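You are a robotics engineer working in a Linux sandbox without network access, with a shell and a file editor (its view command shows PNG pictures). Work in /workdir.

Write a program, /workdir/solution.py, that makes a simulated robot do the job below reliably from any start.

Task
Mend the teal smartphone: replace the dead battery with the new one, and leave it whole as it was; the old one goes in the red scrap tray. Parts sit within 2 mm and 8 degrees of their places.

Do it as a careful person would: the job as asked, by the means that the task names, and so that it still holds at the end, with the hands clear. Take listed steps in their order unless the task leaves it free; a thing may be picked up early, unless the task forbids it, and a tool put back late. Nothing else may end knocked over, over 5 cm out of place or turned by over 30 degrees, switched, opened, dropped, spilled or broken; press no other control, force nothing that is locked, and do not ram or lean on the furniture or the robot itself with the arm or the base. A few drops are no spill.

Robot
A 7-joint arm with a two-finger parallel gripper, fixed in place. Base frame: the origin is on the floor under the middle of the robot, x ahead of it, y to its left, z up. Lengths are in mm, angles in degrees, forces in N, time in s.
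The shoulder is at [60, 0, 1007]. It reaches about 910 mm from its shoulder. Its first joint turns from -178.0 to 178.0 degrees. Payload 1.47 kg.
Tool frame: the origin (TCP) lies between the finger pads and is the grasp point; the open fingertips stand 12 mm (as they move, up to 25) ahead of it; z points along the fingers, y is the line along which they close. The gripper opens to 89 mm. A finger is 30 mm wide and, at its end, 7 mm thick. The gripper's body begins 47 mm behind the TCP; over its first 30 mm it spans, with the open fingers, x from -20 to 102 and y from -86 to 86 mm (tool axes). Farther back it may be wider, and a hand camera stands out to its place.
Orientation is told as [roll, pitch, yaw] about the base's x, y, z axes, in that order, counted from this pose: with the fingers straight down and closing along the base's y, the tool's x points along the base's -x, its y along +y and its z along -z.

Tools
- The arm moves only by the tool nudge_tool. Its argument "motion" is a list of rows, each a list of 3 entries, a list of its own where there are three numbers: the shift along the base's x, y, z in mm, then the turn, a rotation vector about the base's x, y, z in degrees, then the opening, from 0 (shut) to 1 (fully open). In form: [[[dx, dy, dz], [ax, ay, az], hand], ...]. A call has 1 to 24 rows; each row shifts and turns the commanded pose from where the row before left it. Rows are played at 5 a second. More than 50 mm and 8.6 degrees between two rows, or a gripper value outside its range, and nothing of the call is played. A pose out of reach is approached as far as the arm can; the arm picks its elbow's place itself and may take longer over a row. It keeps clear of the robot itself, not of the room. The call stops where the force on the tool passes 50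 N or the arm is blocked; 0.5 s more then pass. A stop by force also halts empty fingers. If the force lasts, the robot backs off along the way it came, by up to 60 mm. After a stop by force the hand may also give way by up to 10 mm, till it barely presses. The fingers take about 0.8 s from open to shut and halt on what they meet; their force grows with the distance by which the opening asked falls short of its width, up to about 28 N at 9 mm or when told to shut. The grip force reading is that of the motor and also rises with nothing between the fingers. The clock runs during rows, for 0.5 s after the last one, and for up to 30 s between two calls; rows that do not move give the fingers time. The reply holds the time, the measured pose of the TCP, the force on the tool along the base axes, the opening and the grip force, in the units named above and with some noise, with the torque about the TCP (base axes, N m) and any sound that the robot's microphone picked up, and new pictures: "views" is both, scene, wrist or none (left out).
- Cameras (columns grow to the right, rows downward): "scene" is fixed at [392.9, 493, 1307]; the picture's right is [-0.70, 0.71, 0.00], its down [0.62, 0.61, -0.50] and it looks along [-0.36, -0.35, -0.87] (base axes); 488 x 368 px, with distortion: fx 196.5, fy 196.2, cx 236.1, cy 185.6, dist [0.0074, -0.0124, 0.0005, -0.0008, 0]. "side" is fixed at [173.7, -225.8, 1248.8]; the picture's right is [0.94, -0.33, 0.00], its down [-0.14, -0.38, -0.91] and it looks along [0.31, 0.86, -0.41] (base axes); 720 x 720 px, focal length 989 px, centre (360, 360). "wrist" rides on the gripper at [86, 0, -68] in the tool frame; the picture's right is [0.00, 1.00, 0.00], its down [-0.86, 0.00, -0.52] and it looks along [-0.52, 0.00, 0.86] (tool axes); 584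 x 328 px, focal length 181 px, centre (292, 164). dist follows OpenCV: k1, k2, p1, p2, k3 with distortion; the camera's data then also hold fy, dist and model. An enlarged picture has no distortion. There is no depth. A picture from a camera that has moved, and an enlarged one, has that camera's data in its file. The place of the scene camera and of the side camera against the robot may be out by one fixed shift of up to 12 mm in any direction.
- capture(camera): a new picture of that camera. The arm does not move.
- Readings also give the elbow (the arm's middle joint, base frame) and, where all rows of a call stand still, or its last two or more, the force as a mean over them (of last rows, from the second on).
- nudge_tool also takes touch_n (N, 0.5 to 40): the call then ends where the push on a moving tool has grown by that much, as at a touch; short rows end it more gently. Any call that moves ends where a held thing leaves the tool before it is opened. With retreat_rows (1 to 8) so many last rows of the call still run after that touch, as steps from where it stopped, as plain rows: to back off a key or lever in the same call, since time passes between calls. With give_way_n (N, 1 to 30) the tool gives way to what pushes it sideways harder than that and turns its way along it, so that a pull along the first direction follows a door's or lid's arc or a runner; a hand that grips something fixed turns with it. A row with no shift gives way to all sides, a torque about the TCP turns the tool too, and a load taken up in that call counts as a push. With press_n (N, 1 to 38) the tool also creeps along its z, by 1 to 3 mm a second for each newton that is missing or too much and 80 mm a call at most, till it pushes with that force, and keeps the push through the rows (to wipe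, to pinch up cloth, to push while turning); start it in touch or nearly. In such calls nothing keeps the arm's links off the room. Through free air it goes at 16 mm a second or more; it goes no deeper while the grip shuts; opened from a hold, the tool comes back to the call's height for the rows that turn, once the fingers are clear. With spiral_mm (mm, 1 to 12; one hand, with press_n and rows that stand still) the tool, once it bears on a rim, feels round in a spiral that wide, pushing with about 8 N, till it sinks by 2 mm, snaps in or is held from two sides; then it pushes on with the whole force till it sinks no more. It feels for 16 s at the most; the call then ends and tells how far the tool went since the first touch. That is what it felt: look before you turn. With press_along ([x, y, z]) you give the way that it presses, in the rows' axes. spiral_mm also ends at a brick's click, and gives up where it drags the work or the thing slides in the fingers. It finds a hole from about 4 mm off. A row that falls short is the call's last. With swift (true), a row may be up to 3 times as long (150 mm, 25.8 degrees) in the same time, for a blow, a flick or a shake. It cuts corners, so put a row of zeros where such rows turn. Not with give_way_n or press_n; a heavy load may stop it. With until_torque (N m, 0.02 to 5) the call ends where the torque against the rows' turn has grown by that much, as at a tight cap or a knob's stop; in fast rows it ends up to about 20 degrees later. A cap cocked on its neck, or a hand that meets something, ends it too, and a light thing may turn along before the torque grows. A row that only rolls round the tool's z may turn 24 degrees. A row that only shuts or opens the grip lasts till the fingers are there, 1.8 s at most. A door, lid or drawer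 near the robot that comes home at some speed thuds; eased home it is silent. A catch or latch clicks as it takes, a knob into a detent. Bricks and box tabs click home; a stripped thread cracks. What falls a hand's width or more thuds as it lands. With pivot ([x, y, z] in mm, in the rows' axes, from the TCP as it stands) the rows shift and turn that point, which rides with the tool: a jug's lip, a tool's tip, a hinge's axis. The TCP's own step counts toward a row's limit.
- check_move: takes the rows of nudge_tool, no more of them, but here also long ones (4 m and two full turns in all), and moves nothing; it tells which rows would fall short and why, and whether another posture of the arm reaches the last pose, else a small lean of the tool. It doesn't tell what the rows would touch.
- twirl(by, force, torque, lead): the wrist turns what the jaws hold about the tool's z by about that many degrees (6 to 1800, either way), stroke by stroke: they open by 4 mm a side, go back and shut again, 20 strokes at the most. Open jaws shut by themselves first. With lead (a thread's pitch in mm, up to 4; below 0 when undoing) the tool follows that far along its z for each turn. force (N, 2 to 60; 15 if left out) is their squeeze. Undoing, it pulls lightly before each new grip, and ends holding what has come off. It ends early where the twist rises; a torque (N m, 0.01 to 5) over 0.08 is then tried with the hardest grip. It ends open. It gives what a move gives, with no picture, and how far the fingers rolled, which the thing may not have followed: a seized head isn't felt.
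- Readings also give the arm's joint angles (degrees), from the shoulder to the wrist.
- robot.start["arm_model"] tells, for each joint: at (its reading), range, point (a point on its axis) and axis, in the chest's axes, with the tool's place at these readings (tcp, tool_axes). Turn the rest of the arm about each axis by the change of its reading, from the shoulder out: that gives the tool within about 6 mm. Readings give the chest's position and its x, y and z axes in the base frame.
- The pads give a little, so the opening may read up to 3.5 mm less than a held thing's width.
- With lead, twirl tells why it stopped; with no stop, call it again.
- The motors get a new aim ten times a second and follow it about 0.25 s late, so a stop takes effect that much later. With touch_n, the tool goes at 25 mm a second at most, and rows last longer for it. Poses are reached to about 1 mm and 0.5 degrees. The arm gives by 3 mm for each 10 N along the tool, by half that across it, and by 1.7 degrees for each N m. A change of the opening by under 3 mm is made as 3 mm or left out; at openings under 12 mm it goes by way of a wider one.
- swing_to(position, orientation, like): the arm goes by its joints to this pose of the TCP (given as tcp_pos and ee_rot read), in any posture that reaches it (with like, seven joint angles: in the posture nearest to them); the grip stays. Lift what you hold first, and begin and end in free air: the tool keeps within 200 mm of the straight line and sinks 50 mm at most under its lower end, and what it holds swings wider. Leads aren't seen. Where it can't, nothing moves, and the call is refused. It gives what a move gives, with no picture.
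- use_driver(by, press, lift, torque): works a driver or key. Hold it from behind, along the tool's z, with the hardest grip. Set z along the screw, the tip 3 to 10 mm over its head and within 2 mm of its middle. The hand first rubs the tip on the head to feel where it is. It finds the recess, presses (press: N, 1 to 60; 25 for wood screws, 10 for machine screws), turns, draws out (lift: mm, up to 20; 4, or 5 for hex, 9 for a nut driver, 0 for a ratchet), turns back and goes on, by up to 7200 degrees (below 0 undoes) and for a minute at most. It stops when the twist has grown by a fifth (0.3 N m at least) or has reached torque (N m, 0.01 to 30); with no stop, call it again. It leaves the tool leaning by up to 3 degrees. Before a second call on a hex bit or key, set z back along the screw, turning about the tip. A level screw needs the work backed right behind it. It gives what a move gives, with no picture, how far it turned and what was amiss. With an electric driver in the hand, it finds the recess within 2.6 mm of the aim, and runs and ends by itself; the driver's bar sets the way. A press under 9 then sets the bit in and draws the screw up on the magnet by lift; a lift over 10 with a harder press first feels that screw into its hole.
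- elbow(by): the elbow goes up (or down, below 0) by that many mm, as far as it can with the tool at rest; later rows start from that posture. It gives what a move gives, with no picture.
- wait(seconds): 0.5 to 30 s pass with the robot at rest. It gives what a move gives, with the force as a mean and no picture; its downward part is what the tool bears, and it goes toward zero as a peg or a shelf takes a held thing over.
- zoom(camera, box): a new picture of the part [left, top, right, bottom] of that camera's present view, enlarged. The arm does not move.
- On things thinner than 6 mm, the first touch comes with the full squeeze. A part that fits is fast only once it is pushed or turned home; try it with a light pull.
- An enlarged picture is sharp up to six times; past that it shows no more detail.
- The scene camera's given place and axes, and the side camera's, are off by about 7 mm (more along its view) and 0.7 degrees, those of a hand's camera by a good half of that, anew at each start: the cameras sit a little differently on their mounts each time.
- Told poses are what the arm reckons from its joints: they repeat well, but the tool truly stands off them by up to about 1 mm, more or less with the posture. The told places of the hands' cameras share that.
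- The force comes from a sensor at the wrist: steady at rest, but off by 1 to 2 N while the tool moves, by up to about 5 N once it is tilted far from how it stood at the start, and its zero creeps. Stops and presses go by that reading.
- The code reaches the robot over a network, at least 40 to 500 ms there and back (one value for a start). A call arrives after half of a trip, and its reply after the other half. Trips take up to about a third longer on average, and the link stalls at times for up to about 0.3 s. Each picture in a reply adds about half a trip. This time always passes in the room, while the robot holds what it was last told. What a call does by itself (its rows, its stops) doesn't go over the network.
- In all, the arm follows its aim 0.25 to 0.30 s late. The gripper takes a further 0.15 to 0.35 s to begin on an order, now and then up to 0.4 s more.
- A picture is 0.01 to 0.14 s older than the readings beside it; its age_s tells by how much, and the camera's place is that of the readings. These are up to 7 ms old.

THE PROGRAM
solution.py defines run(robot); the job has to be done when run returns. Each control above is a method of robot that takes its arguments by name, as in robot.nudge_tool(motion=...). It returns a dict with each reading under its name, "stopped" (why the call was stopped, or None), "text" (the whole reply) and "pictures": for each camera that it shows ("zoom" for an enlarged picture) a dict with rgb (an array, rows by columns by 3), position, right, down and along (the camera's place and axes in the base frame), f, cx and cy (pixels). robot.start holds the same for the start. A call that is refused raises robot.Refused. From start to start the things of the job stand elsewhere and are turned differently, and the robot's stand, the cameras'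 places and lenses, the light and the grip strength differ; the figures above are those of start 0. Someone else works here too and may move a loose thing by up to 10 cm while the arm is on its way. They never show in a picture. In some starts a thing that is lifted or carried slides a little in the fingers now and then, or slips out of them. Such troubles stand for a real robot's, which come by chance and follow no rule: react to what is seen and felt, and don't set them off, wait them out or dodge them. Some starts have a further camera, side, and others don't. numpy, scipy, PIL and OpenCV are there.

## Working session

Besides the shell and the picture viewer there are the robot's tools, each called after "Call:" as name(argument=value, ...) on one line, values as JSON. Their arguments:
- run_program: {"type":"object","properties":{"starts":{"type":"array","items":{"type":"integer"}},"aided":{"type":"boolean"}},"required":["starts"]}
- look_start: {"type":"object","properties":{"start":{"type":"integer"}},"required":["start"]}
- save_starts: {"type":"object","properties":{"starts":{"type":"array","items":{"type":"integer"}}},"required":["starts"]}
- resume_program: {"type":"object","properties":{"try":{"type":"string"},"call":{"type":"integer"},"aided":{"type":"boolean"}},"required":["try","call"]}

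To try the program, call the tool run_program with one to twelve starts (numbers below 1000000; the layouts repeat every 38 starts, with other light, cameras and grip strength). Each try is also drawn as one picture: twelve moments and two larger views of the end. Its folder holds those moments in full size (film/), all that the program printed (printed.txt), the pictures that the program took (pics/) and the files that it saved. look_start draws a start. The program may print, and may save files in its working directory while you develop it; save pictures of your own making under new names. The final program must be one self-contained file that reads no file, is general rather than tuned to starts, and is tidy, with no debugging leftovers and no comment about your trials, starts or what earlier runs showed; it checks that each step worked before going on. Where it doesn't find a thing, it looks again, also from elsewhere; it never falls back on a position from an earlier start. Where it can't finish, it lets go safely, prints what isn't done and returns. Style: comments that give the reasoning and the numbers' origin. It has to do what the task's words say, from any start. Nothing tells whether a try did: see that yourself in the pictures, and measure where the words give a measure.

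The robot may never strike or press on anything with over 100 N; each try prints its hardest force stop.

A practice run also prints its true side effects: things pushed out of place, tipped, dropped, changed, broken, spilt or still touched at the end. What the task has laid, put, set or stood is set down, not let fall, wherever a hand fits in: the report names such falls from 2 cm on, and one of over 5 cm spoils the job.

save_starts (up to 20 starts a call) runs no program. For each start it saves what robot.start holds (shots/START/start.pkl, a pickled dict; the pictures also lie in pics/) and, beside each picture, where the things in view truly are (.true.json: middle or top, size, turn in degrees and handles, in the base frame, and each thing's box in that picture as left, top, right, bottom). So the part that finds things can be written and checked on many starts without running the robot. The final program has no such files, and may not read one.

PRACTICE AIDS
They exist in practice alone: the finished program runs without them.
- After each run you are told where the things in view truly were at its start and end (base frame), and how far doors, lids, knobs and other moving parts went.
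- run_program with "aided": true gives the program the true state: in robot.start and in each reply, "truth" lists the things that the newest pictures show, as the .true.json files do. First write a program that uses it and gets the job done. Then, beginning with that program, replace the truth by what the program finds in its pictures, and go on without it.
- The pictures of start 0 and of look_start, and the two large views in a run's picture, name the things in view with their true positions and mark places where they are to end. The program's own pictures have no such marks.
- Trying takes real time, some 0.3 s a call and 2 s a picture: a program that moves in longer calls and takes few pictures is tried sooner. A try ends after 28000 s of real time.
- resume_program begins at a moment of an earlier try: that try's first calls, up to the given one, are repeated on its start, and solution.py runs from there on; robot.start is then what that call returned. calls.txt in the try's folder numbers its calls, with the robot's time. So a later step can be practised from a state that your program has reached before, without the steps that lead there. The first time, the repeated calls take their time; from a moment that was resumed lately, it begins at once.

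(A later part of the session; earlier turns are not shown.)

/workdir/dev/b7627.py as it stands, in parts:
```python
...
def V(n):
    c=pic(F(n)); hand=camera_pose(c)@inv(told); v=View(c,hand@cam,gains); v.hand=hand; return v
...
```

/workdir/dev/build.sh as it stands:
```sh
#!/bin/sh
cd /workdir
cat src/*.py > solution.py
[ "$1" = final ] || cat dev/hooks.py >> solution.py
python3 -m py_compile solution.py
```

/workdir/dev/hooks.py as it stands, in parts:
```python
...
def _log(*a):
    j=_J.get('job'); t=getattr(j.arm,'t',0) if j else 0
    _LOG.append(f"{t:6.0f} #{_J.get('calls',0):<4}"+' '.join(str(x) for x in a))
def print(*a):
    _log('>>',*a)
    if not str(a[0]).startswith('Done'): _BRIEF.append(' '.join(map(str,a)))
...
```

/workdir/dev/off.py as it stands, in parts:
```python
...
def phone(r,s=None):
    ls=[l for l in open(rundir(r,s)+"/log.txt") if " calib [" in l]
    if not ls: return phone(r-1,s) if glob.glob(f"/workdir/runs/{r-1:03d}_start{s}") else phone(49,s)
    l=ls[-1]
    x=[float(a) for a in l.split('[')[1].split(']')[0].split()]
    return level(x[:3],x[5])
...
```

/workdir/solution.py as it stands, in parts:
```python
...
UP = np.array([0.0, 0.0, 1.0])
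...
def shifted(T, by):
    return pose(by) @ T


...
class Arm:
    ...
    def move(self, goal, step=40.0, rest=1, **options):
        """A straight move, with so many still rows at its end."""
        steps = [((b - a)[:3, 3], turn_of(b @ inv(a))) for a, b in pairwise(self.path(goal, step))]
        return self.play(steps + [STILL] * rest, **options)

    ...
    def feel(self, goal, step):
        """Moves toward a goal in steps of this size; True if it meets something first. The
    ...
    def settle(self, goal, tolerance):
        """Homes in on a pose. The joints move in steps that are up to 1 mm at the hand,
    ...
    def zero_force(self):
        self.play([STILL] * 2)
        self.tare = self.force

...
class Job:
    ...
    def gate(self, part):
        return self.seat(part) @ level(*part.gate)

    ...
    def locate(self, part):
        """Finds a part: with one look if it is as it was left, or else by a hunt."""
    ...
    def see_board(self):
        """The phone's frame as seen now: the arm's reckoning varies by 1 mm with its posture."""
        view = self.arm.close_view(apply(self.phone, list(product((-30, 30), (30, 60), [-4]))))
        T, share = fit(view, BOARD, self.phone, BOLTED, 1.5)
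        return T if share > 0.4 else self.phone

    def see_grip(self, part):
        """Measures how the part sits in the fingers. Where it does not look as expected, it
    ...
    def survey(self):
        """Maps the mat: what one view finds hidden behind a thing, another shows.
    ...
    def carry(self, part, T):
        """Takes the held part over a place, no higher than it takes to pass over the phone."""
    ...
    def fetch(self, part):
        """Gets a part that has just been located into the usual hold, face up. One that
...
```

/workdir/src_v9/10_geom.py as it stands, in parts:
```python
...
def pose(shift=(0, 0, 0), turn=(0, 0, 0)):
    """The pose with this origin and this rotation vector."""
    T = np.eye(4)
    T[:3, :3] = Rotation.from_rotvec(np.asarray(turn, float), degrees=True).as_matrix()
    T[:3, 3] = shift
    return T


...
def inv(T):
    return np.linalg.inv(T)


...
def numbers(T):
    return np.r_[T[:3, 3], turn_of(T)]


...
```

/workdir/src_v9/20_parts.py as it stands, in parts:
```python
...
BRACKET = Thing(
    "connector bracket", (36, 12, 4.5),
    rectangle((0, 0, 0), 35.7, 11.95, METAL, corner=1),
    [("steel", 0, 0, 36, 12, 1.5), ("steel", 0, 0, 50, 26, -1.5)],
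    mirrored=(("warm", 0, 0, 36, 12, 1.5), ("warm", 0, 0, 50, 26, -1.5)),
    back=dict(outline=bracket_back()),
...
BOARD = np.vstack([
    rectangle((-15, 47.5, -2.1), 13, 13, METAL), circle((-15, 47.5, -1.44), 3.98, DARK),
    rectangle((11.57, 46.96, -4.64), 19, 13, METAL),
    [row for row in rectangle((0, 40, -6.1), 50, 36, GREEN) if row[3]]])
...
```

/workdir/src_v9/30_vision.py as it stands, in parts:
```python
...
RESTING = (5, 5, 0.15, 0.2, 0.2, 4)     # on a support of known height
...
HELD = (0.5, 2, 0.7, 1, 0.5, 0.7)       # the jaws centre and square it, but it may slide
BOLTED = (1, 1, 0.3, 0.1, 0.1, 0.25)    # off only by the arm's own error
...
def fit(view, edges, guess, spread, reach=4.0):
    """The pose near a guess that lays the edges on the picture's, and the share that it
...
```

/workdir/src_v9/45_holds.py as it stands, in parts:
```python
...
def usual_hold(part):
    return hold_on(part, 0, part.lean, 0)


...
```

View /workdir/pics/a.png

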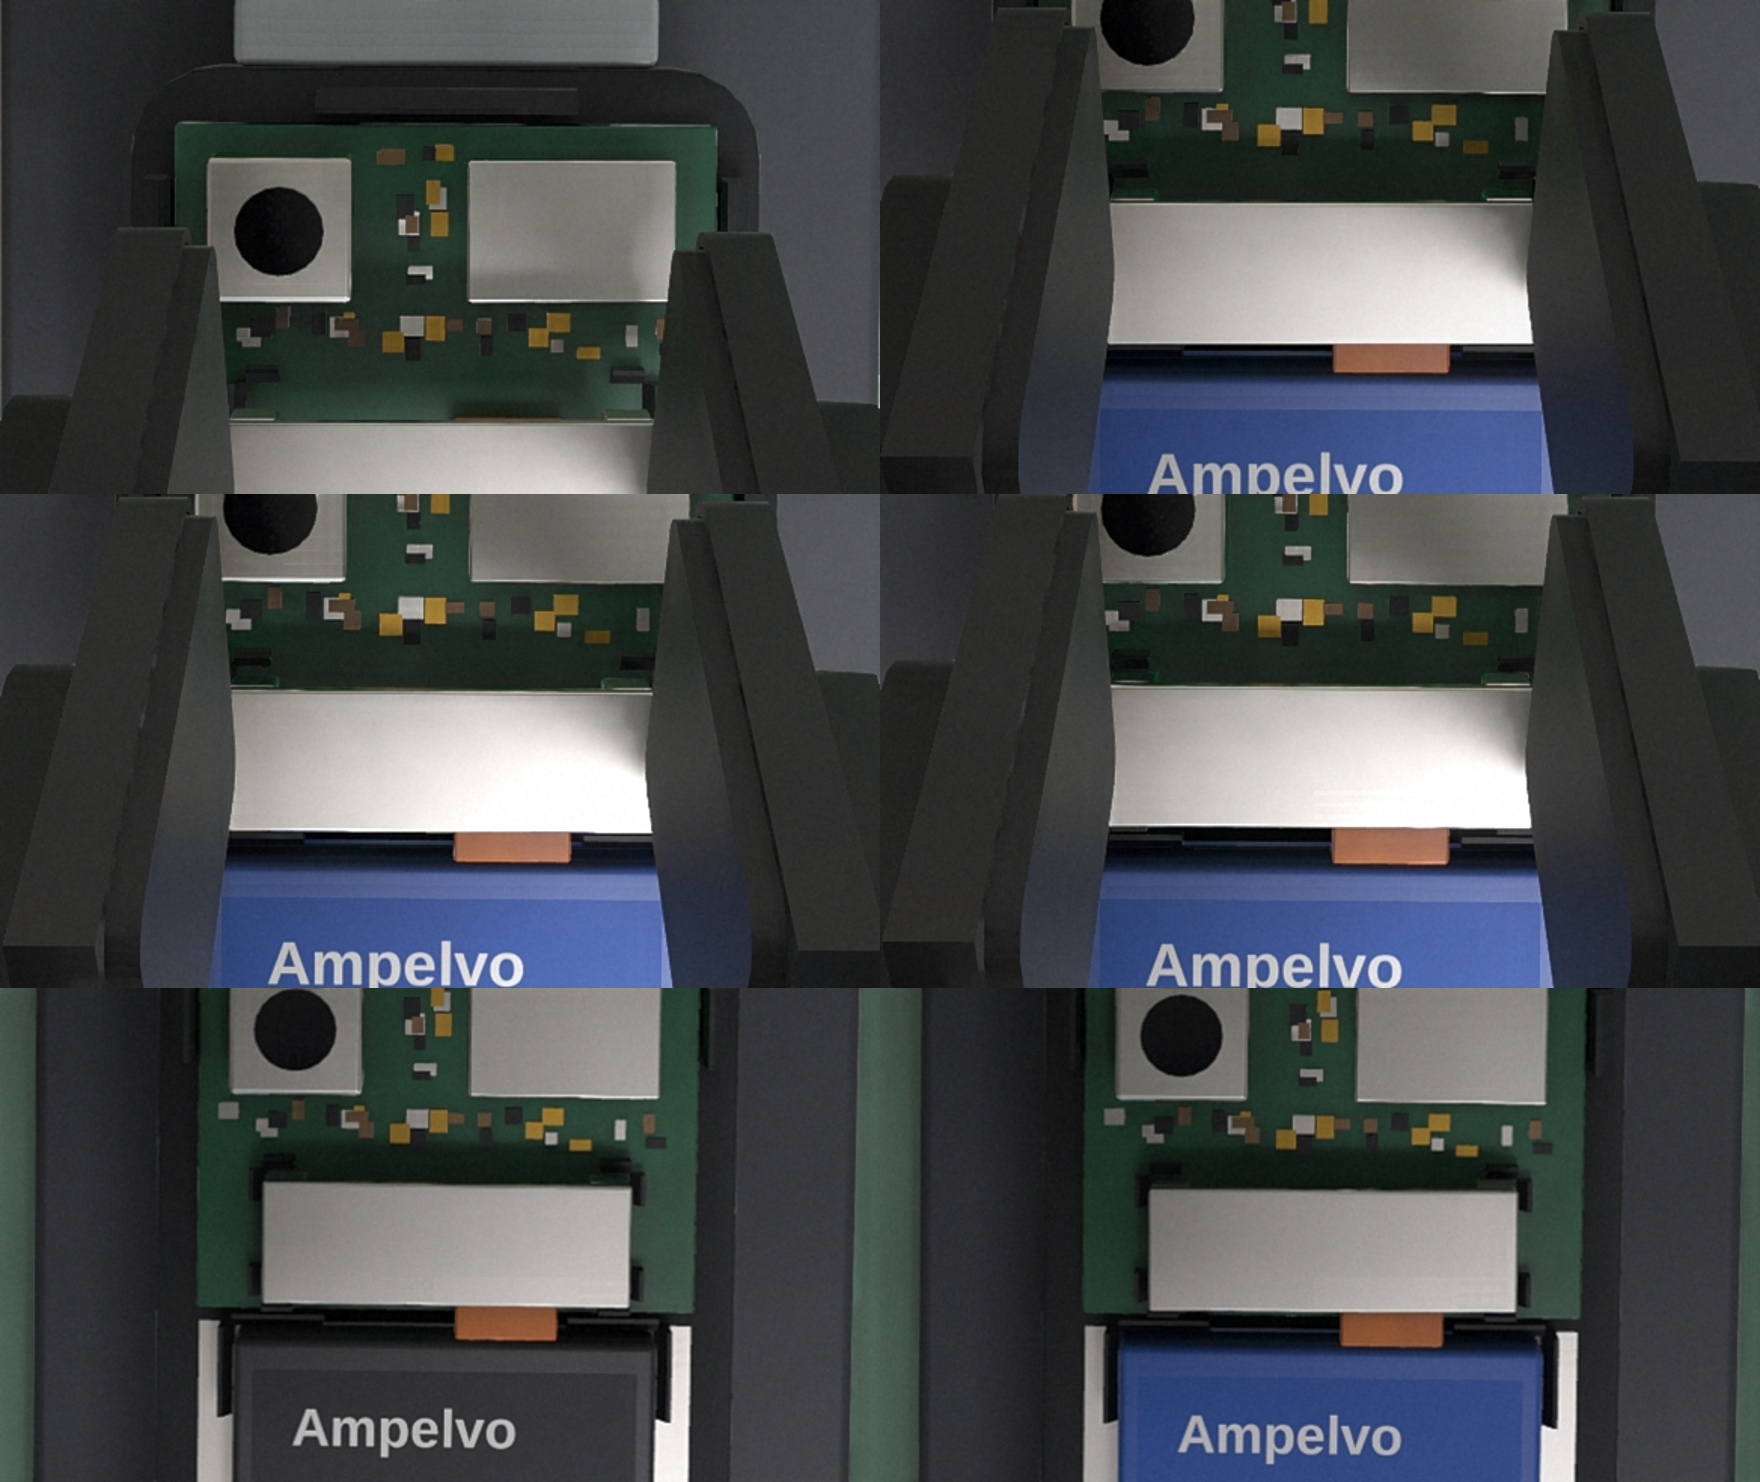

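```bash
cd /workdir && python3 - <<'E'
__name__='x'
exec(open('dev/b7627.py').read())
d0=d
hold=usual_hold(BRACKET)
for n in (129,1481):
    v=V(n); B,q=fit(v,BOARD,P,BOLTED,1.5); T,q2=fit(v,BRACKET.edges,B@pose(BRACKET.seat),RESTING,1.5)
    print(n,'board',numbers(inv(P)@B),round(q,2),'bracket in board',numbers(inv(B)@T),q2)
d='/workdir/runs/089_start7627'
for n in (313,335,338,354,392,407,410,429):
    v=V(n); B,q=fit(v,BOARD,P,BOLTED,1.5); exp=v.hand@inv(hold.hand); T,q2=fit(v,BRACKET.edges,exp,HELD,1.5)
    print(n,'board',numbers(inv(P)@B),round(q,2),'bracket in board',numbers(inv(B)@T),round(q2,2))
E
grep -n "BOLTED\|^HELD\|^RESTING" src/30_vision.py; sed -n '/^def usual_hold/,/^def /p' src/45_holds.py;  sed -n '/^def hold_on/,/^def /p' src/45_holds.py
```

```text
22 1.0
25 0.9603174603174603
27 0.9126984126984127
30 0.9047619047619048
32 0.9126984126984127
[ -0.52  -5.12  -8.1   -0.19   0.29  -0.14 389.05 615.08  44.87] 1.9487480384126314 [0.87 0.89 0.83]
129 board [ 0.66 -0.75  0.2   0.02 -0.01 -0.06] 0.72 bracket in board [-0.05 26.33 -1.79 -0.    0.   -0.1 ] 0.8421052631578947
1481 board [ 0.5  -1.03  0.21  0.02 -0.   -0.05] 0.73 bracket in board [ 0.13 26.33 -1.79 -0.01  0.    0.3 ] 0.9210526315789473
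313 board [ 0.52 -1.44  0.18  0.01 -0.    0.01] 0.79 bracket in board [-0.09 27.47  9.54 -0.14 -0.32  0.23] 0.37
335 board [ 0.42 -1.04  0.02  0.   -0.   -0.08] 0.33 bracket in board [ 0.26 26.65  1.48  0.06 -0.02  0.24] 0.68
338 board [ 0.62 -1.26  0.15  0.01 -0.   -0.01] 0.78 bracket in board [-0.4  26.86  9.35  0.47 -0.01 -0.4 ] 0.34
354 board [ 0.36 -1.53  0.05  0.   -0.   -0.04] 0.34 bracket in board [ 0.13 26.99  1.58  0.02 -0.02  0.23] 0.66
392 board [ 0.76 -1.05  0.21  0.02 -0.   -0.  ] 0.8 bracket in board [ 0.62 27.35  9.04 -0.35 -0.23 -0.5 ] 0.37
407 board [ 0.66 -1.15  0.03  0.   -0.   -0.02] 0.34 bracket in board [ 0.18 26.84  1.58  0.01 -0.07  0.25] 0.74
410 board [ 0.57 -1.38  0.21  0.02 -0.   -0.04] 0.81 bracket in board [-0.04 26.82  9.61 -0.16 -0.04 -0.25] 0.34
429 board [ 0.51 -1.06  0.02  0.   -0.   -0.03] 0.34 bracket in board [ 0.35 27.34  1.49  0.03 -0.06  0.22] 0.76
12:RESTING = (5, 5, 0.15, 0.2, 0.2, 4)     # on a support of known height
15:HELD = (0.5, 2, 0.7, 1, 0.5, 0.7)       # the jaws centre and square it, but it may slide
16:BOLTED = (1, 1, 0.3, 0.1, 0.1, 0.25)    # off only by the arm's own error
def usual_hold(part):
    return hold_on(part, 0, part.lean, 0)


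def all_holds(part):
def hold_on(part, turn, lean, along):
    """The hold with the hand so turned and leaned, at that place (-1 to 1) along the part.
    Upright fingers may stand out over its end; of leaned ones only a corner takes it."""
    width, length = part.size[:2]
    middle = 0
    if turn % 180:
        width, length, middle = length + part.tab, width, part.tab / 2
    offset = along * (0.375 * length + (0 if lean else 8))
    leaned = pose(turn=(lean, 0, 0))
    lowest = apply(leaned, (0, -FINGER_HALF_WIDTH * np.sign(lean), -finger_reach(width)))
    hand = level((0, middle, 0), turn) @ shifted(leaned, (0, offset, -part.depth) - lowest)
    usual = (turn, lean, along) == (0, part.lean, 0)
    return Hold(hand, width, turn, 0 if usual else SECOND_PICK + abs(lean) / 60 + abs(along) / 2)


def unlike(hand, other):
```

```bash
cd /workdir && cat src/45_holds.py; grep -h "push \[" runs/07[0-7]*/log.txt | head -5; for f in runs/06[0-9]_*/log.txt runs/07*/log.txt; do grep -c "does not go down" $f | sed "s|^|$f |"; done | grep -v " 0$"; grep -l "does not go down" runs/0[6-8]*/printed.txt
```

```text
# --------------------------------------------------------------------------
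# Ways to hold a part. Only the usual hold fits into the phone; the others are
# for a part that has slipped or been moved to where the usual one has no room.
# --------------------------------------------------------------------------

FINGER_ROOM = 13    # beside a part: a finger's play and its thickness
SECOND_PICK = 4     # what it counts against a hold that the part has to be taken again
TIP_LEAN = 60       # a face-down part is taken with the hand leaned this far one way,
TIP_TURN = 110      # and put down 20 degrees past upright, with the hand leaned the other way


@dataclass(eq=False)
class Hold:
    hand: np.ndarray    # in the part's frame
    width: float        # between the jaws
    turn: int = 0       # of the jaws' line against the part's x
    cost: float = 0     # 0 for the usual hold; the others need a second pick


def hold_on(part, turn, lean, along):
    """The hold with the hand so turned and leaned, at that place (-1 to 1) along the part.
    Upright fingers may stand out over its end; of leaned ones only a corner takes it."""
    width, length = part.size[:2]
    middle = 0
    if turn % 180:
        width, length, middle = length + part.tab, width, part.tab / 2
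    offset = along * (0.375 * length + (0 if lean else 8))
    leaned = pose(turn=(lean, 0, 0))
    lowest = apply(leaned, (0, -FINGER_HALF_WIDTH * np.sign(lean), -finger_reach(width)))
    hand = level((0, middle, 0), turn) @ shifted(leaned, (0, offset, -part.depth) - lowest)
    usual = (turn, lean, along) == (0, part.lean, 0)
    return Hold(hand, width, turn, 0 if usual else SECOND_PICK + abs(lean) / 60 + abs(along) / 2)


def unlike(hand, other):
    """About how far (mm) the fingers of two hand poses are apart, either way round."""
    between = inv(hand) @ other
    return np.linalg.norm(between[:3, 3]) + slope_of(between) / 3 + 40 * (1 - abs(between[0, 0]))


def usual_hold(part):
    return hold_on(part, 0, part.lean, 0)


def all_holds(part):
    ways = product(range(0, 360, 90), range(-45, 61, 15), (0, -0.5, 0.5, -1, 1))
    holds = [hold_on(part, *way) for way in ways]
    return [hold for hold in holds if hold.width + 2 * FINGER_PLAY <= FULL_GAP]


def tipping_holds(part):
    """Holds at either end, by which a part can be stood on its other end. They save a pick."""
    turns = (180, 0) if part.size[1] > part.size[0] else (90, 270)
    return [replace(hold_on(part, turn, TIP_LEAN, -1), cost=-SECOND_PICK) for turn in turns]


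def tipped(part, hold):
    """The pose in which a face-down part is let go so that it falls over onto its back, in
    the frame that it then has. The hand's camera stays 10 mm above the floor."""
    on_end = pose((0, -max(part.size) / 3, 0), (-TIP_TURN, 0, 0))
    T = spin(hold.turn + 180) @ on_end @ spin(-hold.turn)
    lowest = min(apply(T, part.corners())[:, 2].min(),
                 apply(T @ hold.hand, hand_points(hold.width))[:, 2].min() - CLUTTER)
    return shifted(T, -(lowest + part.size[2]) * UP)


runs/072_start727/log.txt 2
runs/072_start727/printed.txt
runs/078_start3808/printed.txt
runs/085_start7627/printed.txt
runs/087_start7627/printed.txt
runs/089_start7627/printed.txt
```

```bash
cd /workdir && python3 dev/resume7627.py 85 7627 389,615 7 1 '{COVER:(321.9,434.3,748,44.8),COIL:(347.3,522,746,44.9),BRACKET:(422.75,689.3,744.5,-45.2)}' >/dev/null && cat >> solution.py <<'E'
TRIES=3
def _ins(self,part):
    arm=self.arm
    self.survey(); self.locate(part); self.fetch(part); self.carry(part,self.gate(part)); self.carry(part,self.seat(part))
    seat=self.see_board()@pose(part.seat); self.see_grip(part)
    for ax,ay in [(x,y) for y in (-0.5,0,-1,0.5) for x in (-1.2,-0.8,-0.4,0,0.4)]:
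        goal=seat@pose((ax,ay,0))@inv(self.grip); above=shifted(goal,5*UP)
        arm.move(above,3); arm.settle(above,(0.2,0.2,1)); arm.zero_force()
        a=numbers(inv(seat)@arm.hand@self.grip)
        r=arm.feel(shifted(goal,1.5*UP),1)
        _log('AIM',ax,ay,'above',a,'then',numbers(inv(seat)@arm.hand@self.grip),r,'F',(arm.force-arm.tare)@self.phone[:3,:3])
        arm.move(shifted(arm.hand,3*UP),3)
    self.carry(part,self.seat(part)); self.see_board(); self.see_grip(part)
Job.install=_ins
E
```

```text
(no output)
```

Call:
resume_program(try="085_start7627", call=248, aided=true)

```text
start 7627: the program ran to its end; ended at 824 s after 308 calls; force stops 0; side effects: none; picture: runs/090_start7627/film.png
truly, at the start (base frame, mm): new battery middle [429.0, 456.0, 754.0], turned 50.0 degrees; smartphone cover middle [389.0, 615.0, 775.0], turned 45.0 degrees; red scrap tray top [237.0, 548.0, 744.0], turned 45.0 degrees; door lever middle [-236.0, 573.0, 1021.0], turned to -0.0 degrees (shut 0.0, open 40.0); door middle [-440.0, 369.0, 999.0], turned to 0.0 degrees (shut 0.0, open 100.0); scrap tray middle [237.0, 548.0, 752.0], turned 45.0 degrees
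truly, at the end (base frame, mm): new battery middle [393.0, 611.0, 773.0], turned 46.0 degrees; coil plate middle [347.0, 522.0, 743.0], turned 45.0 degrees; connector bracket middle [422.0, 690.0, 742.0], turned -45.0 degrees; smartphone cover middle [322.0, 434.0, 744.0], turned 45.0 degrees; dead battery middle [238.0, 549.0, 746.0], turned -45.0 degrees; red scrap tray top [237.0, 548.0, 744.0], turned 45.0 degrees; scrap tray middle [237.0, 548.0, 752.0], turned 45.0 degrees; smartphone leaflet middle [162.0, 771.0, 873.0], turned 48.0 degrees; battery rest middle [434.0, 451.0, 746.0], turned 50.0 degrees; polishing cloth middle [617.0, 866.0, 758.0], its own corners [[673.0, 854.0, 741.0], [660.0, 933.0, 751.0], [490.0, 861.0, 741.0], [632.0, 805.0, 741.0]], 24% lying open
truly, parts that move: door lever turns from 0 (shut) to 40 (open) degrees: -0 at the start, -0 to -0 on the way, -0 at the end; door turns from 0 (shut) to 100 (open) degrees: 0 at the start, 0 to 0 on the way, 0 at the end
it slipped out of the fingers cpu 38
```

```bash
cd /workdir && cp solution.py dev/dbg7627b.py.txt; cp src_v9/final_solution.py.txt solution.py && d=$(ls -d runs/*_start7627 | tail -1); echo $d; grep -v settle $d/log.txt | cut -c1-220
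```

```text
runs/090_start7627
   392 #6   tray True [-155.55   59.52  -13.99   -0.      0.01   -0.22] (1.0, 1.0, 4, 0.26)
   397 #8   measure connector bracket [ 76.6  30.  -34.5   0.   -0.  -90.2] q1.00 n 2 T[77, 31, -37] y-90 t0
   417 #24    shut 37 36.7 [-0.24 -1.32 -0.21]
   418 #25    shut 0 35.2 [-0.28 -1.28 -0.07]
   420 #26  picked connector bracket [-0.36 -0.34 -0.13  0.11  0.09 -0.11] 35.2
   424 #29  STOP stopped in row 4: the held thing left the tool; the commanded pose is now the measured one
   426 #30  >> Setback (refit the connector bracket): it slipped out of the fingers
   438 #39  tray True [-155.58   58.9   -13.99   -0.      0.01   -0.17] (1.0, 1.0, 6, 0.65)
   454 #43  sight connector bracket [  1.2  17.6  -0.2  -4.4   4.9 110.3] q0.85 m0.63  n 212 T[1, 18, -2] y-69 t5
   465 #45  measure connector bracket [  1.2  16.6  -0.1  -4.5  -4.  -69.2] q0.66 n 2 T[1, 18, -2] y-69 t5
   465 #46  HOLD connector bracket turn 90 [-6. 15.] cost 4.8 slope 10
   488 #59  straddle [ 0.47 -0.36 -0.8   0.07  0.24 -0.12] F [-0.1 -0.1 -0.2]
   489 #60    shut 13 13.2 [-0.15 -0.12 -0.2 ]
   491 #61    shut 0 12.1 [-0.17 -0.13 -0.16]
   492 #62  picked connector bracket [-0.09 -0.46  0.75  0.27 -0.07  0.05] 12.1
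   492 #62  spot for connector bracket [  52.  -132.   -34.5   -0.    -0.  -105. ]
   510 #72  released
   530 #79  sight connector bracket [  52.3 -130.5  -34.4   -0.     0.    74.8] q1.00 m0.75  n 248 T[53, -130, -37] y-105 t0
   542 #81  measure connector bracket [  52.2 -131.   -34.5    0.    -0.  -105.4] q1.00 n 2 T[53, -130, -37] y-105 t0
   553 #88    shut 37 36.3 [-0.2  -1.23 -0.2 ]
   555 #89    shut 0 35.6 [-0.17 -1.27 -0.09]
   556 #90  picked connector bracket [-0.06 -0.36 -0.03  0.11 -0.    0.08] 35.6
   565 #94  board [ 0.44 -0.51  0.11  0.01 -0.    0.  ] [0.76]
   565 #95  grip connector bracket [ 0.09  0.37 -0.04  0.01 -0.01  0.04] (0.71, 0.84, 31, 0.13) 35.6
   578 #105 AIM -1.2 -0.5 above [-2.54 -1.94  4.28 -0.1   0.42 -0.19] then [-2.13 -0.97  3.78  0.   -0.01  0.26] True F [-1.55 -0.76  0.37]
   588 #115 AIM -0.8 -0.5 above [-0.18 -0.03  5.38  0.2  -0.27 -0.29] then [-0.15  0.04  5.28  0.2  -0.19 -0.24] True F [-0.32 -0.26  0.15]
   600 #125 AIM -0.4 -0.5 above [-0.16 -0.36  4.78  0.1   0.33  0.36] then [-0.18 -0.36  3.98  0.1  -0.27  0.11] True F [ 0.67 -0.19 -0.42]
   611 #135 AIM 0 -0.5 above [ 0.09 -0.22  4.78  0.1   0.07 -0.09] then [ 0.1  -0.27  3.58  0.3  -0.27  0.31] False F [0.77 0.63 1.92]
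   618 #141 AIM 0.4 -0.5 above [ 0.19 -0.45  5.38 -0.1   0.16 -0.14] then [ 0.35 -0.38  3.48 -0.1  -0.36 -0.04] True F [-0.9  -0.19  0.77]
   630 #152 AIM -1.2 0 above [-2.29 -1.32  3.48 -0.3   0.51 -0.34] then [-0.26  0.15  3.28  0.3  -0.1   0.11] True F [ 3.75  0.35 -1.53]
   642 #163 AIM -0.8 0 above [-0.43 -0.02  5.38 -0.1  -0.36 -0.04] then [-0.37  0.09  4.18  0.   -0.01 -0.24] True F [-0.61 -0.38 -0.32]
   652 #171 AIM -0.4 0 above [-0.41 -0.05  4.68  0.    0.07 -0.19] then [0.09 0.02 3.38 0.   0.07 0.11] True F [-1.42 -1.33  0.47]
   659 #176 AIM 0 0 above [0.02 0.09 5.38 0.   0.07 0.01] then [ 0.14 -0.12  3.28  0.   -0.36  0.06] True F [0.09 0.37 1.21]
   671 #187 AIM 0.4 0 above [-0.19 -0.69  5.78  0.    0.07  0.01] then [ 0.38 -0.05  3.58  0.   -0.1   0.01] True F [ 0.1  -0.03  0.78]
   684 #198 AIM -1.2 -1 above [-1.58 -1.    4.48  0.1   0.51 -0.04] then [-0.32 -0.4   3.38  0.   -0.27 -0.09] False F [3.69 2.27 0.84]
   696 #208 AIM -0.8 -1 above [-0.29 -0.54  5.08  0.   -0.01 -0.04] then [-0.36 -0.5   3.38  0.1  -0.19 -0.04] False F [0.95 0.51 0.84]
   707 #218 AIM -0.4 -1 above [-0.12 -0.8   4.88 -0.1   0.07  0.01] then [-0.22 -0.69  3.38  0.   -0.19 -0.04] False F [-0.45 -0.18  1.68]
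   713 #223 AIM 0 -1 above [-0.08 -0.9   4.48  0.   -0.01  0.06] then [ 0.09 -0.73  3.28 -0.1   0.07  0.01] True F [-1.15 -0.91  0.86]
   723 #231 AIM 0.4 -1 above [ 0.48 -0.92  5.28  0.1   0.16  0.06] then [ 0.21 -0.9   3.48  0.   -0.36 -0.04] True F [ 0.32 -1.07  1.  ]
   738 #242 AIM -1.2 0.5 above [-0.26 -0.36  5.48  0.1  -0.1  -0.39] then [-0.32 -0.26  3.48  0.   -0.27 -0.09] False F [ 0.07 -1.39  2.11]
   751 #253 AIM -0.8 0.5 above [-0.44 -0.14  5.08 -0.2   0.16 -0.14] then [-0.09  0.02  3.48  0.    0.16  0.16] True F [-0.08 -0.11 -0.15]
   765 #264 AIM -0.4 0.5 above [-0.3   0.4   5.28 -0.1  -0.01 -0.14] then [-0.36  0.21  3.48 -0.2  -0.19  0.06] True F [0.33 0.55 0.22]
   778 #275 AIM 0 0.5 above [-0.48  1.22  5.38  0.    0.25  0.01] then [ 0.03  0.52  3.58  0.   -0.27  0.01] True F [0.1  0.23 0.6 ]
   790 #285 AIM 0.4 0.5 above [ 0.37  0.73  5.78  0.    0.07 -0.09] then [ 0.94  0.45  5.98  0.    0.07 -0.09] True F [-0.11  0.02  0.3 ]
   794 #289 board [ 0.33 -0.64  0.12  0.01 -0.   -0.02] [0.79]
   794 #290 grip connector bracket [ 0.12  0.47 -0.18  0.21 -0.03 -0.03] (0.76, 0.84, 31, 0.13) 35.6
   794 #290 >> Done: refit the connector bracket
   794 #290 spot for connector bracket [ 76.   28.  -34.5  -0.   -0.  -90. ]
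   801 #293 grip connector bracket [ 0.12  0.43 -0.17  0.2  -0.06 -0.16] (0.61, 0.61, 31, 0.0) 35.6
   811 #298 released
   818 #303 measure connector bracket [ 76.2  28.6 -34.5   0.   -0.  -89.8] q1.00 n 2 T[76, 30, -37] y-90 t0
   824 #306 >> Done: stand clear
```

```bash
cd /workdir && grep -l "push \[" runs/*/log.txt | awk -F/ '{print $2}' | cut -c1-3 | uniq -c | tail -8; f=$(grep -l "push \[" runs/0[0-7]*/log.txt | tail -4); for g in $f; do echo $g; awk '/grip connector bracket/{on=1} /released/{on=0} on&&/push|settle|heard|board|grip/' $g | cut -c1-150 | tail -16; done
```

```text
      3 032
      3 033
      6 034
      7 035
      7 036
      8 037
     10 038
      1 089
runs/038_start89/log.txt
   164 #125 grip connector bracket [-0.04  0.56 -0.06  0.18 -0.18 -0.32] (0.68, 0.68, 31, 0.0) 36.1
   350 #259 grip connector bracket [-0.03 -1.09 -0.19 -0.19  0.12 -0.16] [0.89] 36.1
   356 #265   settle [ 0.12  0.22  0.3   0.22 -0.08  0.13] F [ 0.7  0.7 -0.9]
   361 #269     push [-0.35 26.81  0.   -0.28] F [-0.21 -0.01  2.35]
   362 #270     push [-0.17 26.66  0.   -0.33] F [-0.76 -0.11  4.42]
   363 #271     push [-0.06 26.73 -0.1  -0.38] F [-0.55 -0.47  6.86]
   365 #272     push [ 0.12 26.88 -0.5  -0.33] F [-1.73 -0.87  9.62]
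   366 #273     push [ 0.26 26.92 -0.5  -0.23] F [-2.68 -0.59 12.31]
   367 #274     push [ 0.27 26.99 -0.6  -0.33] F [-2.71 -1.   14.74]
   368 #275 heard snap
   368 #275     push [-0.16 26.92 -1.6  -0.33] F [-4.44 -1.88 16.41]
   370 #276     push [-0.2  26.85 -1.6  -0.38] F [ 0.18 -0.12  9.93]
   371 #277     push [-0.2  26.85 -1.6  -0.38] F [2.8  0.95 5.28]
   372 #278     push [-0.2  26.85 -1.6  -0.38] F [4.47 1.62 2.26]
runs/038_start92/log.txt
   176 #112 grip connector bracket [-0.07 -0.23  0.47 -0.27 -0.01 -0.09] [0.87] 36.0
   397 #249 grip connector bracket [-0.01  0.56 -0.2   0.01  0.02 -0.15] [0.84] 36.0
   405 #255   settle [-0.14 -0.03  0.12  0.    0.28 -0.08] F [-0.4  0.  -0.3]
   411 #259     push [ 0.66 26.71 -0.01  0.19] F [-0.9   0.44  2.  ]
   412 #260     push [ 0.66 26.71 -0.01  0.19] F [-1.27  0.4   4.09]
   414 #261     push [ 0.77 26.78 -0.11  0.14] F [-2.77 -0.21  7.02]
   415 #262     push [ 0.8  26.92 -0.11  0.09] F [-3.18 -1.06  9.65]
   417 #263     push [ 0.83 26.92 -0.21 -0.36] F [-2.91 -0.58 11.95]
   418 #264     push [ 0.9  27.03 -0.31 -0.26] F [-4.69 -1.25 14.92]
   420 #265 heard snap
   420 #265     push [ 0.09 26.85 -1.71 -0.31] F [-3.71 -1.34 16.3 ]
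   421 #266     push [ 0.02 26.78 -1.71 -0.31] F [0.93 1.26 8.72]
   423 #267     push [ 0.05 26.85 -1.71 -0.36] F [0.83 0.64 6.14]
   424 #268     push [ 0.05 26.85 -1.71 -0.36] F [2.38 1.2  3.21]
   426 #269     push [ 0.05 26.85 -1.71 -0.36] F [3.22 1.56 1.66]
runs/038_start93/log.txt
   153 #113 grip connector bracket [-0.06  0.86  0.33 -0.17 -0.26 -0.06] (0.76, 0.82, 31, 0.03) 35.9
   424 #301 grip connector bracket [-0.04 -0.67 -0.   -0.33 -0.03 -0.15] [0.89] 35.9
   427 #304   settle [ 0.07 -0.29 -0.41 -0.13  0.17  0.18] F [-0.3  0.3 -0.5]
   431 #307     push [ 0.27 27.04 -0.13 -0.21] F [0.06 0.18 1.19]
   432 #308     push [ 0.41 27.04 -0.23 -0.21] F [-0.7  -0.11  3.69]
   433 #309     push [ 0.62 27.11 -0.33 -0.21] F [-2.15 -0.89  6.85]
   435 #310     push [ 0.52 27.11 -0.33 -0.26] F [-1.73 -1.25  8.24]
   436 #311     push [ 0.56 26.97 -0.23 -0.21] F [-2.97 -1.96 11.34]
   437 #312     push [ 0.67 26.94 -0.33 -0.16] F [-3.56 -1.46 13.97]
   438 #313 heard snap
   438 #313     push [-0.05 26.55 -1.53 -0.16] F [-5.54 -2.69 16.41]
   440 #314     push [-0.01 26.55 -1.63 -0.21] F [-1.01 -0.06  9.33]
   441 #315     push [-0.11 26.59 -1.63 -0.26] F [3.   1.54 3.77]
   442 #316     push [-0.08 26.52 -1.63 -0.21] F [2.39 1.72 2.59]
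   444 #317     push [-0.08 26.52 -1.63 -0.21] F [3.09 2.1  0.96]
runs/038_start95/log.txt
   146 #114 grip connector bracket [-0.09  0.29  0.26 -0.2  -0.02  0.08] (0.71, 0.71, 31, 0.0) 36.0
   332 #252 grip connector bracket [-0.08  0.29  0.27 -0.01 -0.   -0.2 ] [0.89] 36.0
   334 #254   settle [-0.21 -0.23 -0.43  0.1   0.11 -0.16] F [1.2 0.7 1.7]
   338 #257     push [-0.18 26.75 -0.34 -0.24] F [-0.04 -0.02  1.03]
   340 #258     push [-0.18 26.7  -0.34 -0.24] F [-0.33 -0.05  2.58]
   341 #259     push [ 0.03 26.77 -0.44 -0.14] F [-0.84 -0.29  4.38]
   342 #260     push [ 0.42 26.7  -0.44 -0.19] F [-2.51 -1.17  8.26]
   343 #261     push [ 0.5  26.68 -0.54  0.01] F [-3.11 -0.99 11.69]
   344 #262     push [ 0.58 26.68 -0.64 -0.09] F [-3.71 -2.24 15.08]
   346 #263 heard snap
   346 #263     push [ 0.22 26.77 -2.14  0.01] F [-5.36 -3.32 17.08]
   347 #264     push [ 0.08 26.79 -2.04 -0.09] F [1.14 0.85 6.68]
   348 #265     push [ 0.19 26.75 -2.14 -0.04] F [1.25 0.39 3.36]
   350 #266     push [ 0.19 26.75 -2.04 -0.14] F [2.55 0.92 1.61]
```

View /workdir/runs/090_start7627/film.png

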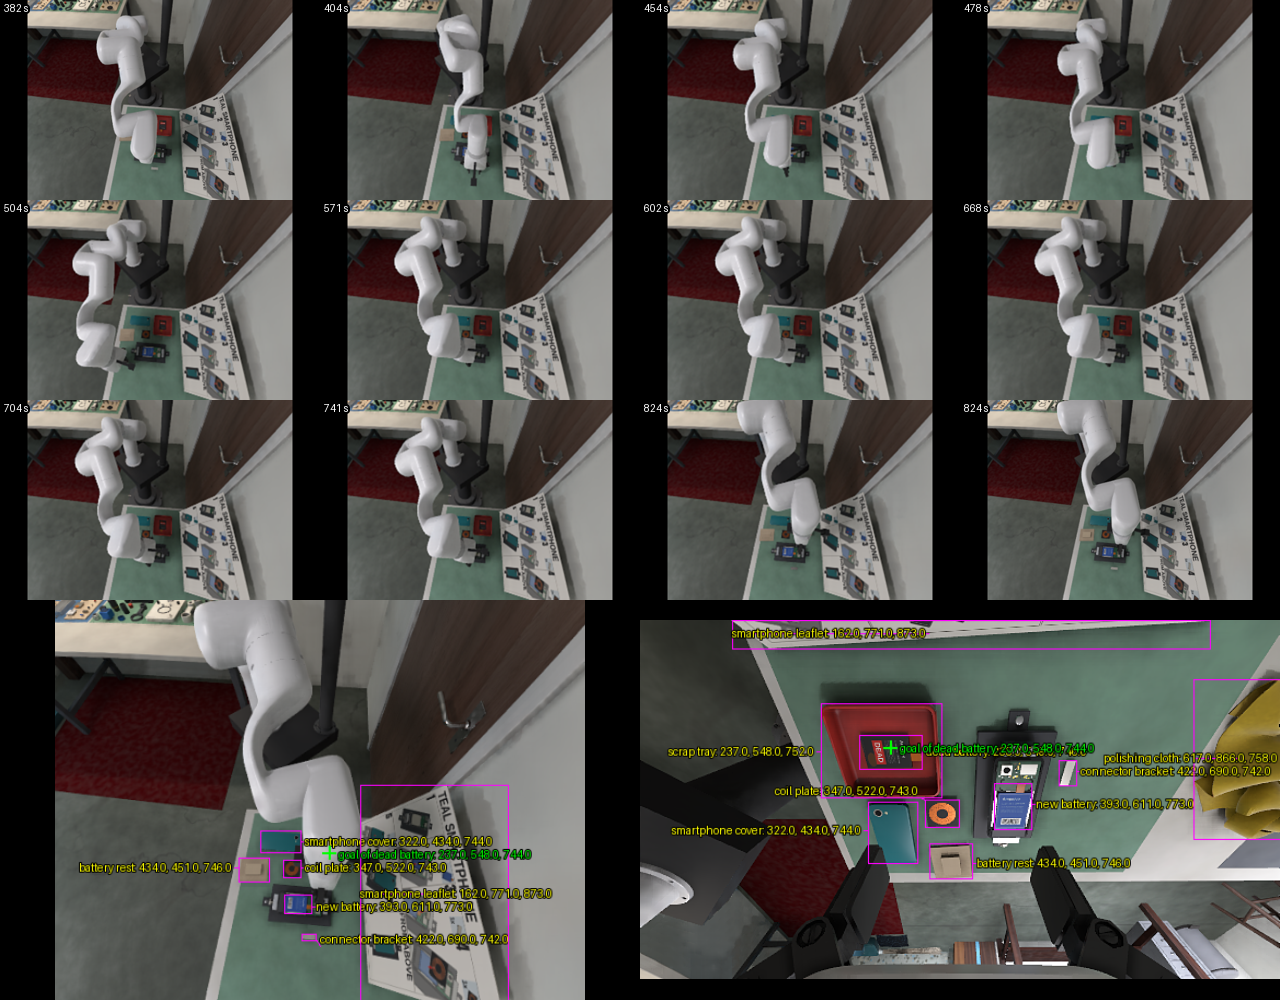

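```bash
cd /workdir && awk '/565 #95/{on=1} on' runs/090_start7627/log.txt | grep -E "settle|AIM" | cut -c1-200 | head -42; sed -n 96,125p runs/090_start7627/joints.txt | cut -c1-220
```

```text
   574 #102   settle [ 0.62  0.47  0.05  0.2  -0.08 -0.11] F [ 1.9  4.9 -0.9]
   578 #105 AIM -1.2 -0.5 above [-2.54 -1.94  4.28 -0.1   0.42 -0.19] then [-2.13 -0.97  3.78  0.   -0.01  0.26] True F [-1.55 -0.76  0.37]
   586 #113   settle [-0.42  0.45  0.17  0.2  -0.13 -0.2 ] F [ 0.6 -1.  -0.5]
   588 #115 AIM -0.8 -0.5 above [-0.18 -0.03  5.38  0.2  -0.27 -0.29] then [-0.15  0.04  5.28  0.2  -0.19 -0.24] True F [-0.32 -0.26  0.15]
   597 #123   settle [ 0.38  0.02 -0.15  0.1   0.47  0.15] F [ 0.3  3.  -0.3]
   600 #125 AIM -0.4 -0.5 above [-0.16 -0.36  4.78  0.1   0.33  0.36] then [-0.18 -0.36  3.98  0.1  -0.27  0.11] True F [ 0.67 -0.19 -0.42]
   608 #133   settle [ 0.12  0.14 -0.22  0.1   0.02 -0.11] F [-0.6  0.8 -0.1]
   611 #135 AIM 0 -0.5 above [ 0.09 -0.22  4.78  0.1   0.07 -0.09] then [ 0.1  -0.27  3.58  0.3  -0.27  0.31] False F [0.77 0.63 1.92]
   614 #138   settle [-0.14  0.32  0.37 -0.1   0.07 -0.2 ] F [-1.1  1.5 -0.3]
   618 #141 AIM 0.4 -0.5 above [ 0.19 -0.45  5.38 -0.1   0.16 -0.14] then [ 0.35 -0.38  3.48 -0.1  -0.36 -0.04] True F [-0.9  -0.19  0.77]
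   626 #149   settle [-0.94 -0.27 -0.22 -0.2   0.22 -0.46] F [-0.5 -0.9  2.2]
   630 #152 AIM -1.2 0 above [-2.29 -1.32  3.48 -0.3   0.51 -0.34] then [-0.26  0.15  3.28  0.3  -0.1   0.11] True F [ 3.75  0.35 -1.53]
   638 #160   settle [ 0.22  0.31  0.49 -0.1  -0.23  0.15] F [ 3.   3.  -0.8]
   642 #163 AIM -0.8 0 above [-0.43 -0.02  5.38 -0.1  -0.36 -0.04] then [-0.37  0.09  4.18  0.   -0.01 -0.24] True F [-0.61 -0.38 -0.32]
   648 #168   settle [ 0.03 -0.21 -0.25  0.   -0.03 -0.2 ] F [ 0.7  1.7 -0.4]
   652 #171 AIM -0.4 0 above [-0.41 -0.05  4.68  0.    0.07 -0.19] then [0.09 0.02 3.38 0.   0.07 0.11] True F [-1.42 -1.33  0.47]
   654 #173   settle [ 0.05  0.22  0.19  0.    0.07 -0.02] F [ 0.5 -0.7 -0.6]
   659 #176 AIM 0 0 above [0.02 0.09 5.38 0.   0.07 0.01] then [ 0.14 -0.12  3.28  0.   -0.36  0.06] True F [0.09 0.37 1.21]
   667 #184   settle [-0.49 -0.34  1.21  0.    0.07 -0.02] F [ 0.5 -1.2 -0.5]
   671 #187 AIM 0.4 0 above [-0.19 -0.69  5.78  0.    0.07  0.01] then [ 0.38 -0.05  3.58  0.   -0.1   0.01] True F [ 0.1  -0.03  0.78]
   680 #195   settle [-0.37 -0.56 -0.74  0.1   0.52 -0.28] F [ 0.6 -1.  -0.3]
   684 #198 AIM -1.2 -1 above [-1.58 -1.    4.48  0.1   0.51 -0.04] then [-0.32 -0.4   3.38  0.   -0.27 -0.09] False F [3.69 2.27 0.84]
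   693 #206   settle [ 0.5   0.53  0.01  0.   -0.03 -0.02] F [0.9 4.2 0.1]
   696 #208 AIM -0.8 -1 above [-0.29 -0.54  5.08  0.   -0.01 -0.04] then [-0.36 -0.5   3.38  0.1  -0.19 -0.04] False F [0.95 0.51 0.84]
   704 #216   settle [ 0.17  0.32 -0.21 -0.2   0.17 -0.03] F [0.4 2.4 0.1]
   707 #218 AIM -0.4 -1 above [-0.12 -0.8   4.88 -0.1   0.07  0.01] then [-0.22 -0.69  3.38  0.   -0.19 -0.04] False F [-0.45 -0.18  1.68]
   709 #220   settle [-0.09 -0.12 -0.42  0.    0.02  0.06] F [0.2 1.5 0. ]
   713 #223 AIM 0 -1 above [-0.08 -0.9   4.48  0.   -0.01  0.06] then [ 0.09 -0.73  3.28 -0.1   0.07  0.01] True F [-1.15 -0.91  0.86]
   719 #228   settle [ 0.15  0.17  0.22  0.    0.17 -0.02] F [-1.5  0.  -0.5]
   723 #231 AIM 0.4 -1 above [ 0.48 -0.92  5.28  0.1   0.16  0.06] then [ 0.21 -0.9   3.48  0.   -0.36 -0.04] True F [ 0.32 -1.07  1.  ]
   733 #239   settle [ 0.9  -0.49  0.95  0.1  -0.33 -0.37] F [ 1.9  2.2 -0.9]
   738 #242 AIM -1.2 0.5 above [-0.26 -0.36  5.48  0.1  -0.1  -0.39] then [-0.32 -0.26  3.48  0.   -0.27 -0.09] False F [ 0.07 -1.39  2.11]
   746 #250   settle [ 0.43 -0.44  0.34 -0.2   0.07 -0.2 ] F [ 3.6  0.7 -0.4]
   751 #253 AIM -0.8 0.5 above [-0.44 -0.14  5.08 -0.2   0.16 -0.14] then [-0.09  0.02  3.48  0.    0.16  0.16] True F [-0.08 -0.11 -0.15]
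   761 #261   settle [ 0.1   0.04  0.18 -0.1  -0.08 -0.11] F [ 3.5 -1.2 -0.7]
   765 #264 AIM -0.4 0.5 above [-0.3   0.4   5.28 -0.1  -0.01 -0.14] then [-0.36  0.21  3.48 -0.2  -0.19  0.06] True F [0.33 0.55 0.22]
   771 #270   settle [ 0.12  0.19  0.44 -0.1   0.02 -0.11] F [ 3.  -1.2 -0.6]
   778 #275 AIM 0 0.5 above [-0.48  1.22  5.38  0.    0.25  0.01] then [ 0.03  0.52  3.58  0.   -0.27  0.01] True F [0.1  0.23 0.6 ]
   788 #283   settle [ 0.    0.81  0.66  0.    0.02 -0.11] F [ 0.4 -1.  -0.4]
   790 #285 AIM 0.4 0.5 above [ 0.37  0.73  5.78  0.    0.07 -0.09] then [ 0.94  0.45  5.98  0.    0.07 -0.09] True F [-0.11  0.02  0.3 ]
114 nudge_tool [370.6, 633.7, 808.1] [0.3, 30.2, -45.3] [39.7, 57.0, 26.9, 68.4, 9.5, 52.5, -86.1] [254.1, 191.1, 1126.9]
115 nudge_tool [370.6, 633.8, 808.0] [0.2, 30.2, -45.3] [39.7, 57.1, 26.8, 68.2, 9.4, 52.7, -86.0] [254.1, 191.9, 1127.2]
116 nudge_tool [369.8, 632.9, 811.1] [0.1, 30.2, -45.4] [39.6, 56.6, 26.9, 68.5, 9.5, 52.9, -85.9] [253.0, 190.9, 1128.9]
117 nudge_tool [371.0, 634.0, 807.7] [0.1, 29.8, -44.8] [40.0, 57.4, 26.7, 67.4, 9.0, 53.4, -86.1] [252.9, 193.3, 1125.2]
118 nudge_tool [370.9, 633.9, 808.1] [-0.2, 30.0, -45.5] [40.0, 57.4, 26.7, 67.4, 9.2, 53.5, -85.7] [252.9, 193.3, 1125.2]
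119 nudge_tool [371.0, 633.5, 808.2] [0.0, 30.2, -44.9] [39.7, 57.4, 26.9, 67.5, 9.2, 53.5, -86.3] [253.9, 192.0, 1124.7]
120 nudge_tool [370.8, 633.6, 808.1] [0.3, 29.9, -45.2] [39.9, 57.0, 26.7, 68.2, 9.1, 52.7, -85.8] [253.3, 191.9, 1126.9]
121 nudge_tool [370.9, 633.7, 808.0] [0.0, 30.0, -45.3] [39.9, 57.2, 26.7, 67.8, 9.2, 53.2, -85.8] [252.7, 192.1, 1125.9]
122 nudge_tool [370.8, 633.7, 807.9] [0.0, 30.0, -45.3] [39.9, 57.2, 26.7, 67.8, 9.2, 53.2, -85.8] [252.7, 192.1, 1125.9]
123 nudge_tool [371.0, 633.7, 807.6] [-0.4, 30.1, -45.0] [39.9, 57.8, 26.8, 66.8, 9.1, 54.1, -86.1] [254.1, 193.1, 1124.0]
124 nudge_tool [371.0, 633.7, 807.5] [-0.4, 30.1, -45.0] [39.9, 57.8, 26.8, 66.8, 9.1, 54.1, -86.1] [254.1, 193.1, 1124.0]
125 nudge_tool [370.8, 633.5, 806.7] [0.3, 30.1, -44.9] [39.7, 57.3, 26.9, 68.1, 9.1, 52.8, -86.3] [254.0, 191.9, 1126.1]
126 nudge_tool [371.2, 631.9, 809.6] [0.0, 29.9, -45.0] [39.7, 56.9, 26.8, 68.1, 9.1, 53.3, -86.0] [253.1, 190.9, 1127.8]
127 nudge_tool [370.8, 634.0, 807.2] [0.1, 29.9, -45.0] [39.9, 57.4, 26.8, 67.7, 9.0, 53.2, -86.0] [254.0, 192.9, 1126.0]
128 nudge_tool [371.0, 634.1, 807.2] [-0.2, 29.9, -45.5] [40.0, 57.5, 26.7, 67.4, 9.1, 53.4, -85.6] [253.0, 193.2, 1124.9]
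129 nudge_tool [371.5, 633.2, 808.7] [-0.1, 29.9, -45.3] [39.8, 57.3, 26.8, 67.6, 9.1, 53.4, -85.7] [253.9, 191.9, 1126.1]
130 nudge_tool [370.7, 634.0, 807.4] [-0.1, 30.0, -45.3] [39.9, 57.4, 26.8, 67.5, 9.0, 53.3, -85.7] [254.0, 193.0, 1124.8]
131 nudge_tool [370.7, 634.0, 807.6] [-0.1, 30.0, -45.3] [39.9, 57.4, 26.8, 67.5, 9.0, 53.3, -85.7] [254.0, 193.0, 1124.8]
132 nudge_tool [370.9, 633.9, 807.7] [-0.1, 30.0, -45.3] [39.8, 57.4, 26.8, 67.6, 9.1, 53.3, -85.8] [254.1, 192.1, 1125.2]
133 nudge_tool [371.0, 633.9, 807.6] [-0.1, 30.1, -45.3] [39.8, 57.4, 26.8, 67.5, 9.1, 53.3, -85.8] [254.1, 192.1, 1125.2]
134 nudge_tool [371.0, 633.9, 807.5] [-0.1, 30.1, -45.3] [39.8, 57.4, 26.8, 67.6, 9.1, 53.2, -85.8] [254.1, 192.1, 1125.2]
135 nudge_tool [371.0, 633.7, 806.3] [0.3, 30.3, -44.7] [39.5, 57.5, 27.1, 67.9, 9.1, 52.9, -86.6] [254.9, 192.1, 1124.8]
136 nudge_tool [370.8, 633.3, 807.0] [0.3, 30.3, -44.7] [39.5, 57.4, 27.1, 67.9, 9.1, 53.0, -86.5] [254.8, 191.1, 1126.2]
137 nudge_tool [371.1, 633.8, 808.1] [-0.2, 29.9, -45.4] [39.9, 57.4, 26.8, 67.5, 9.0, 53.4, -85.6] [254.1, 192.8, 1125.1]
138 nudge_tool [371.2, 633.9, 808.2] [-0.2, 29.9, -45.4] [39.9, 57.5, 26.8, 67.3, 9.0, 53.5, -85.6] [254.1, 192.8, 1125.1]
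139 nudge_tool [371.2, 633.9, 808.1] [-0.2, 29.9, -45.4] [39.9, 57.5, 26.8, 67.3, 9.0, 53.5, -85.6] [254.1, 192.8, 1125.1]
140 nudge_tool [371.3, 634.0, 806.2] [-0.2, 30.1, -45.4] [39.8, 57.7, 26.9, 67.3, 9.0, 53.4, -85.8] [254.0, 193.1, 1124.0]
141 nudge_tool [371.1, 633.9, 806.2] [0.4, 29.9, -45.0] [39.7, 57.3, 26.9, 68.2, 8.9, 52.5, -86.0] [253.9, 192.0, 1125.9]
142 nudge_tool [372.3, 632.9, 809.1] [0.4, 29.7, -45.0] [39.7, 56.9, 26.8, 68.2, 8.8, 52.8, -85.8] [253.0, 191.0, 1127.9]
143 nudge_tool [370.6, 633.7, 808.2] [0.1, 30.1, -44.7] [39.7, 57.4, 27.1, 67.6, 8.9, 53.3, -86.2] [254.1, 192.2, 1124.9]
```

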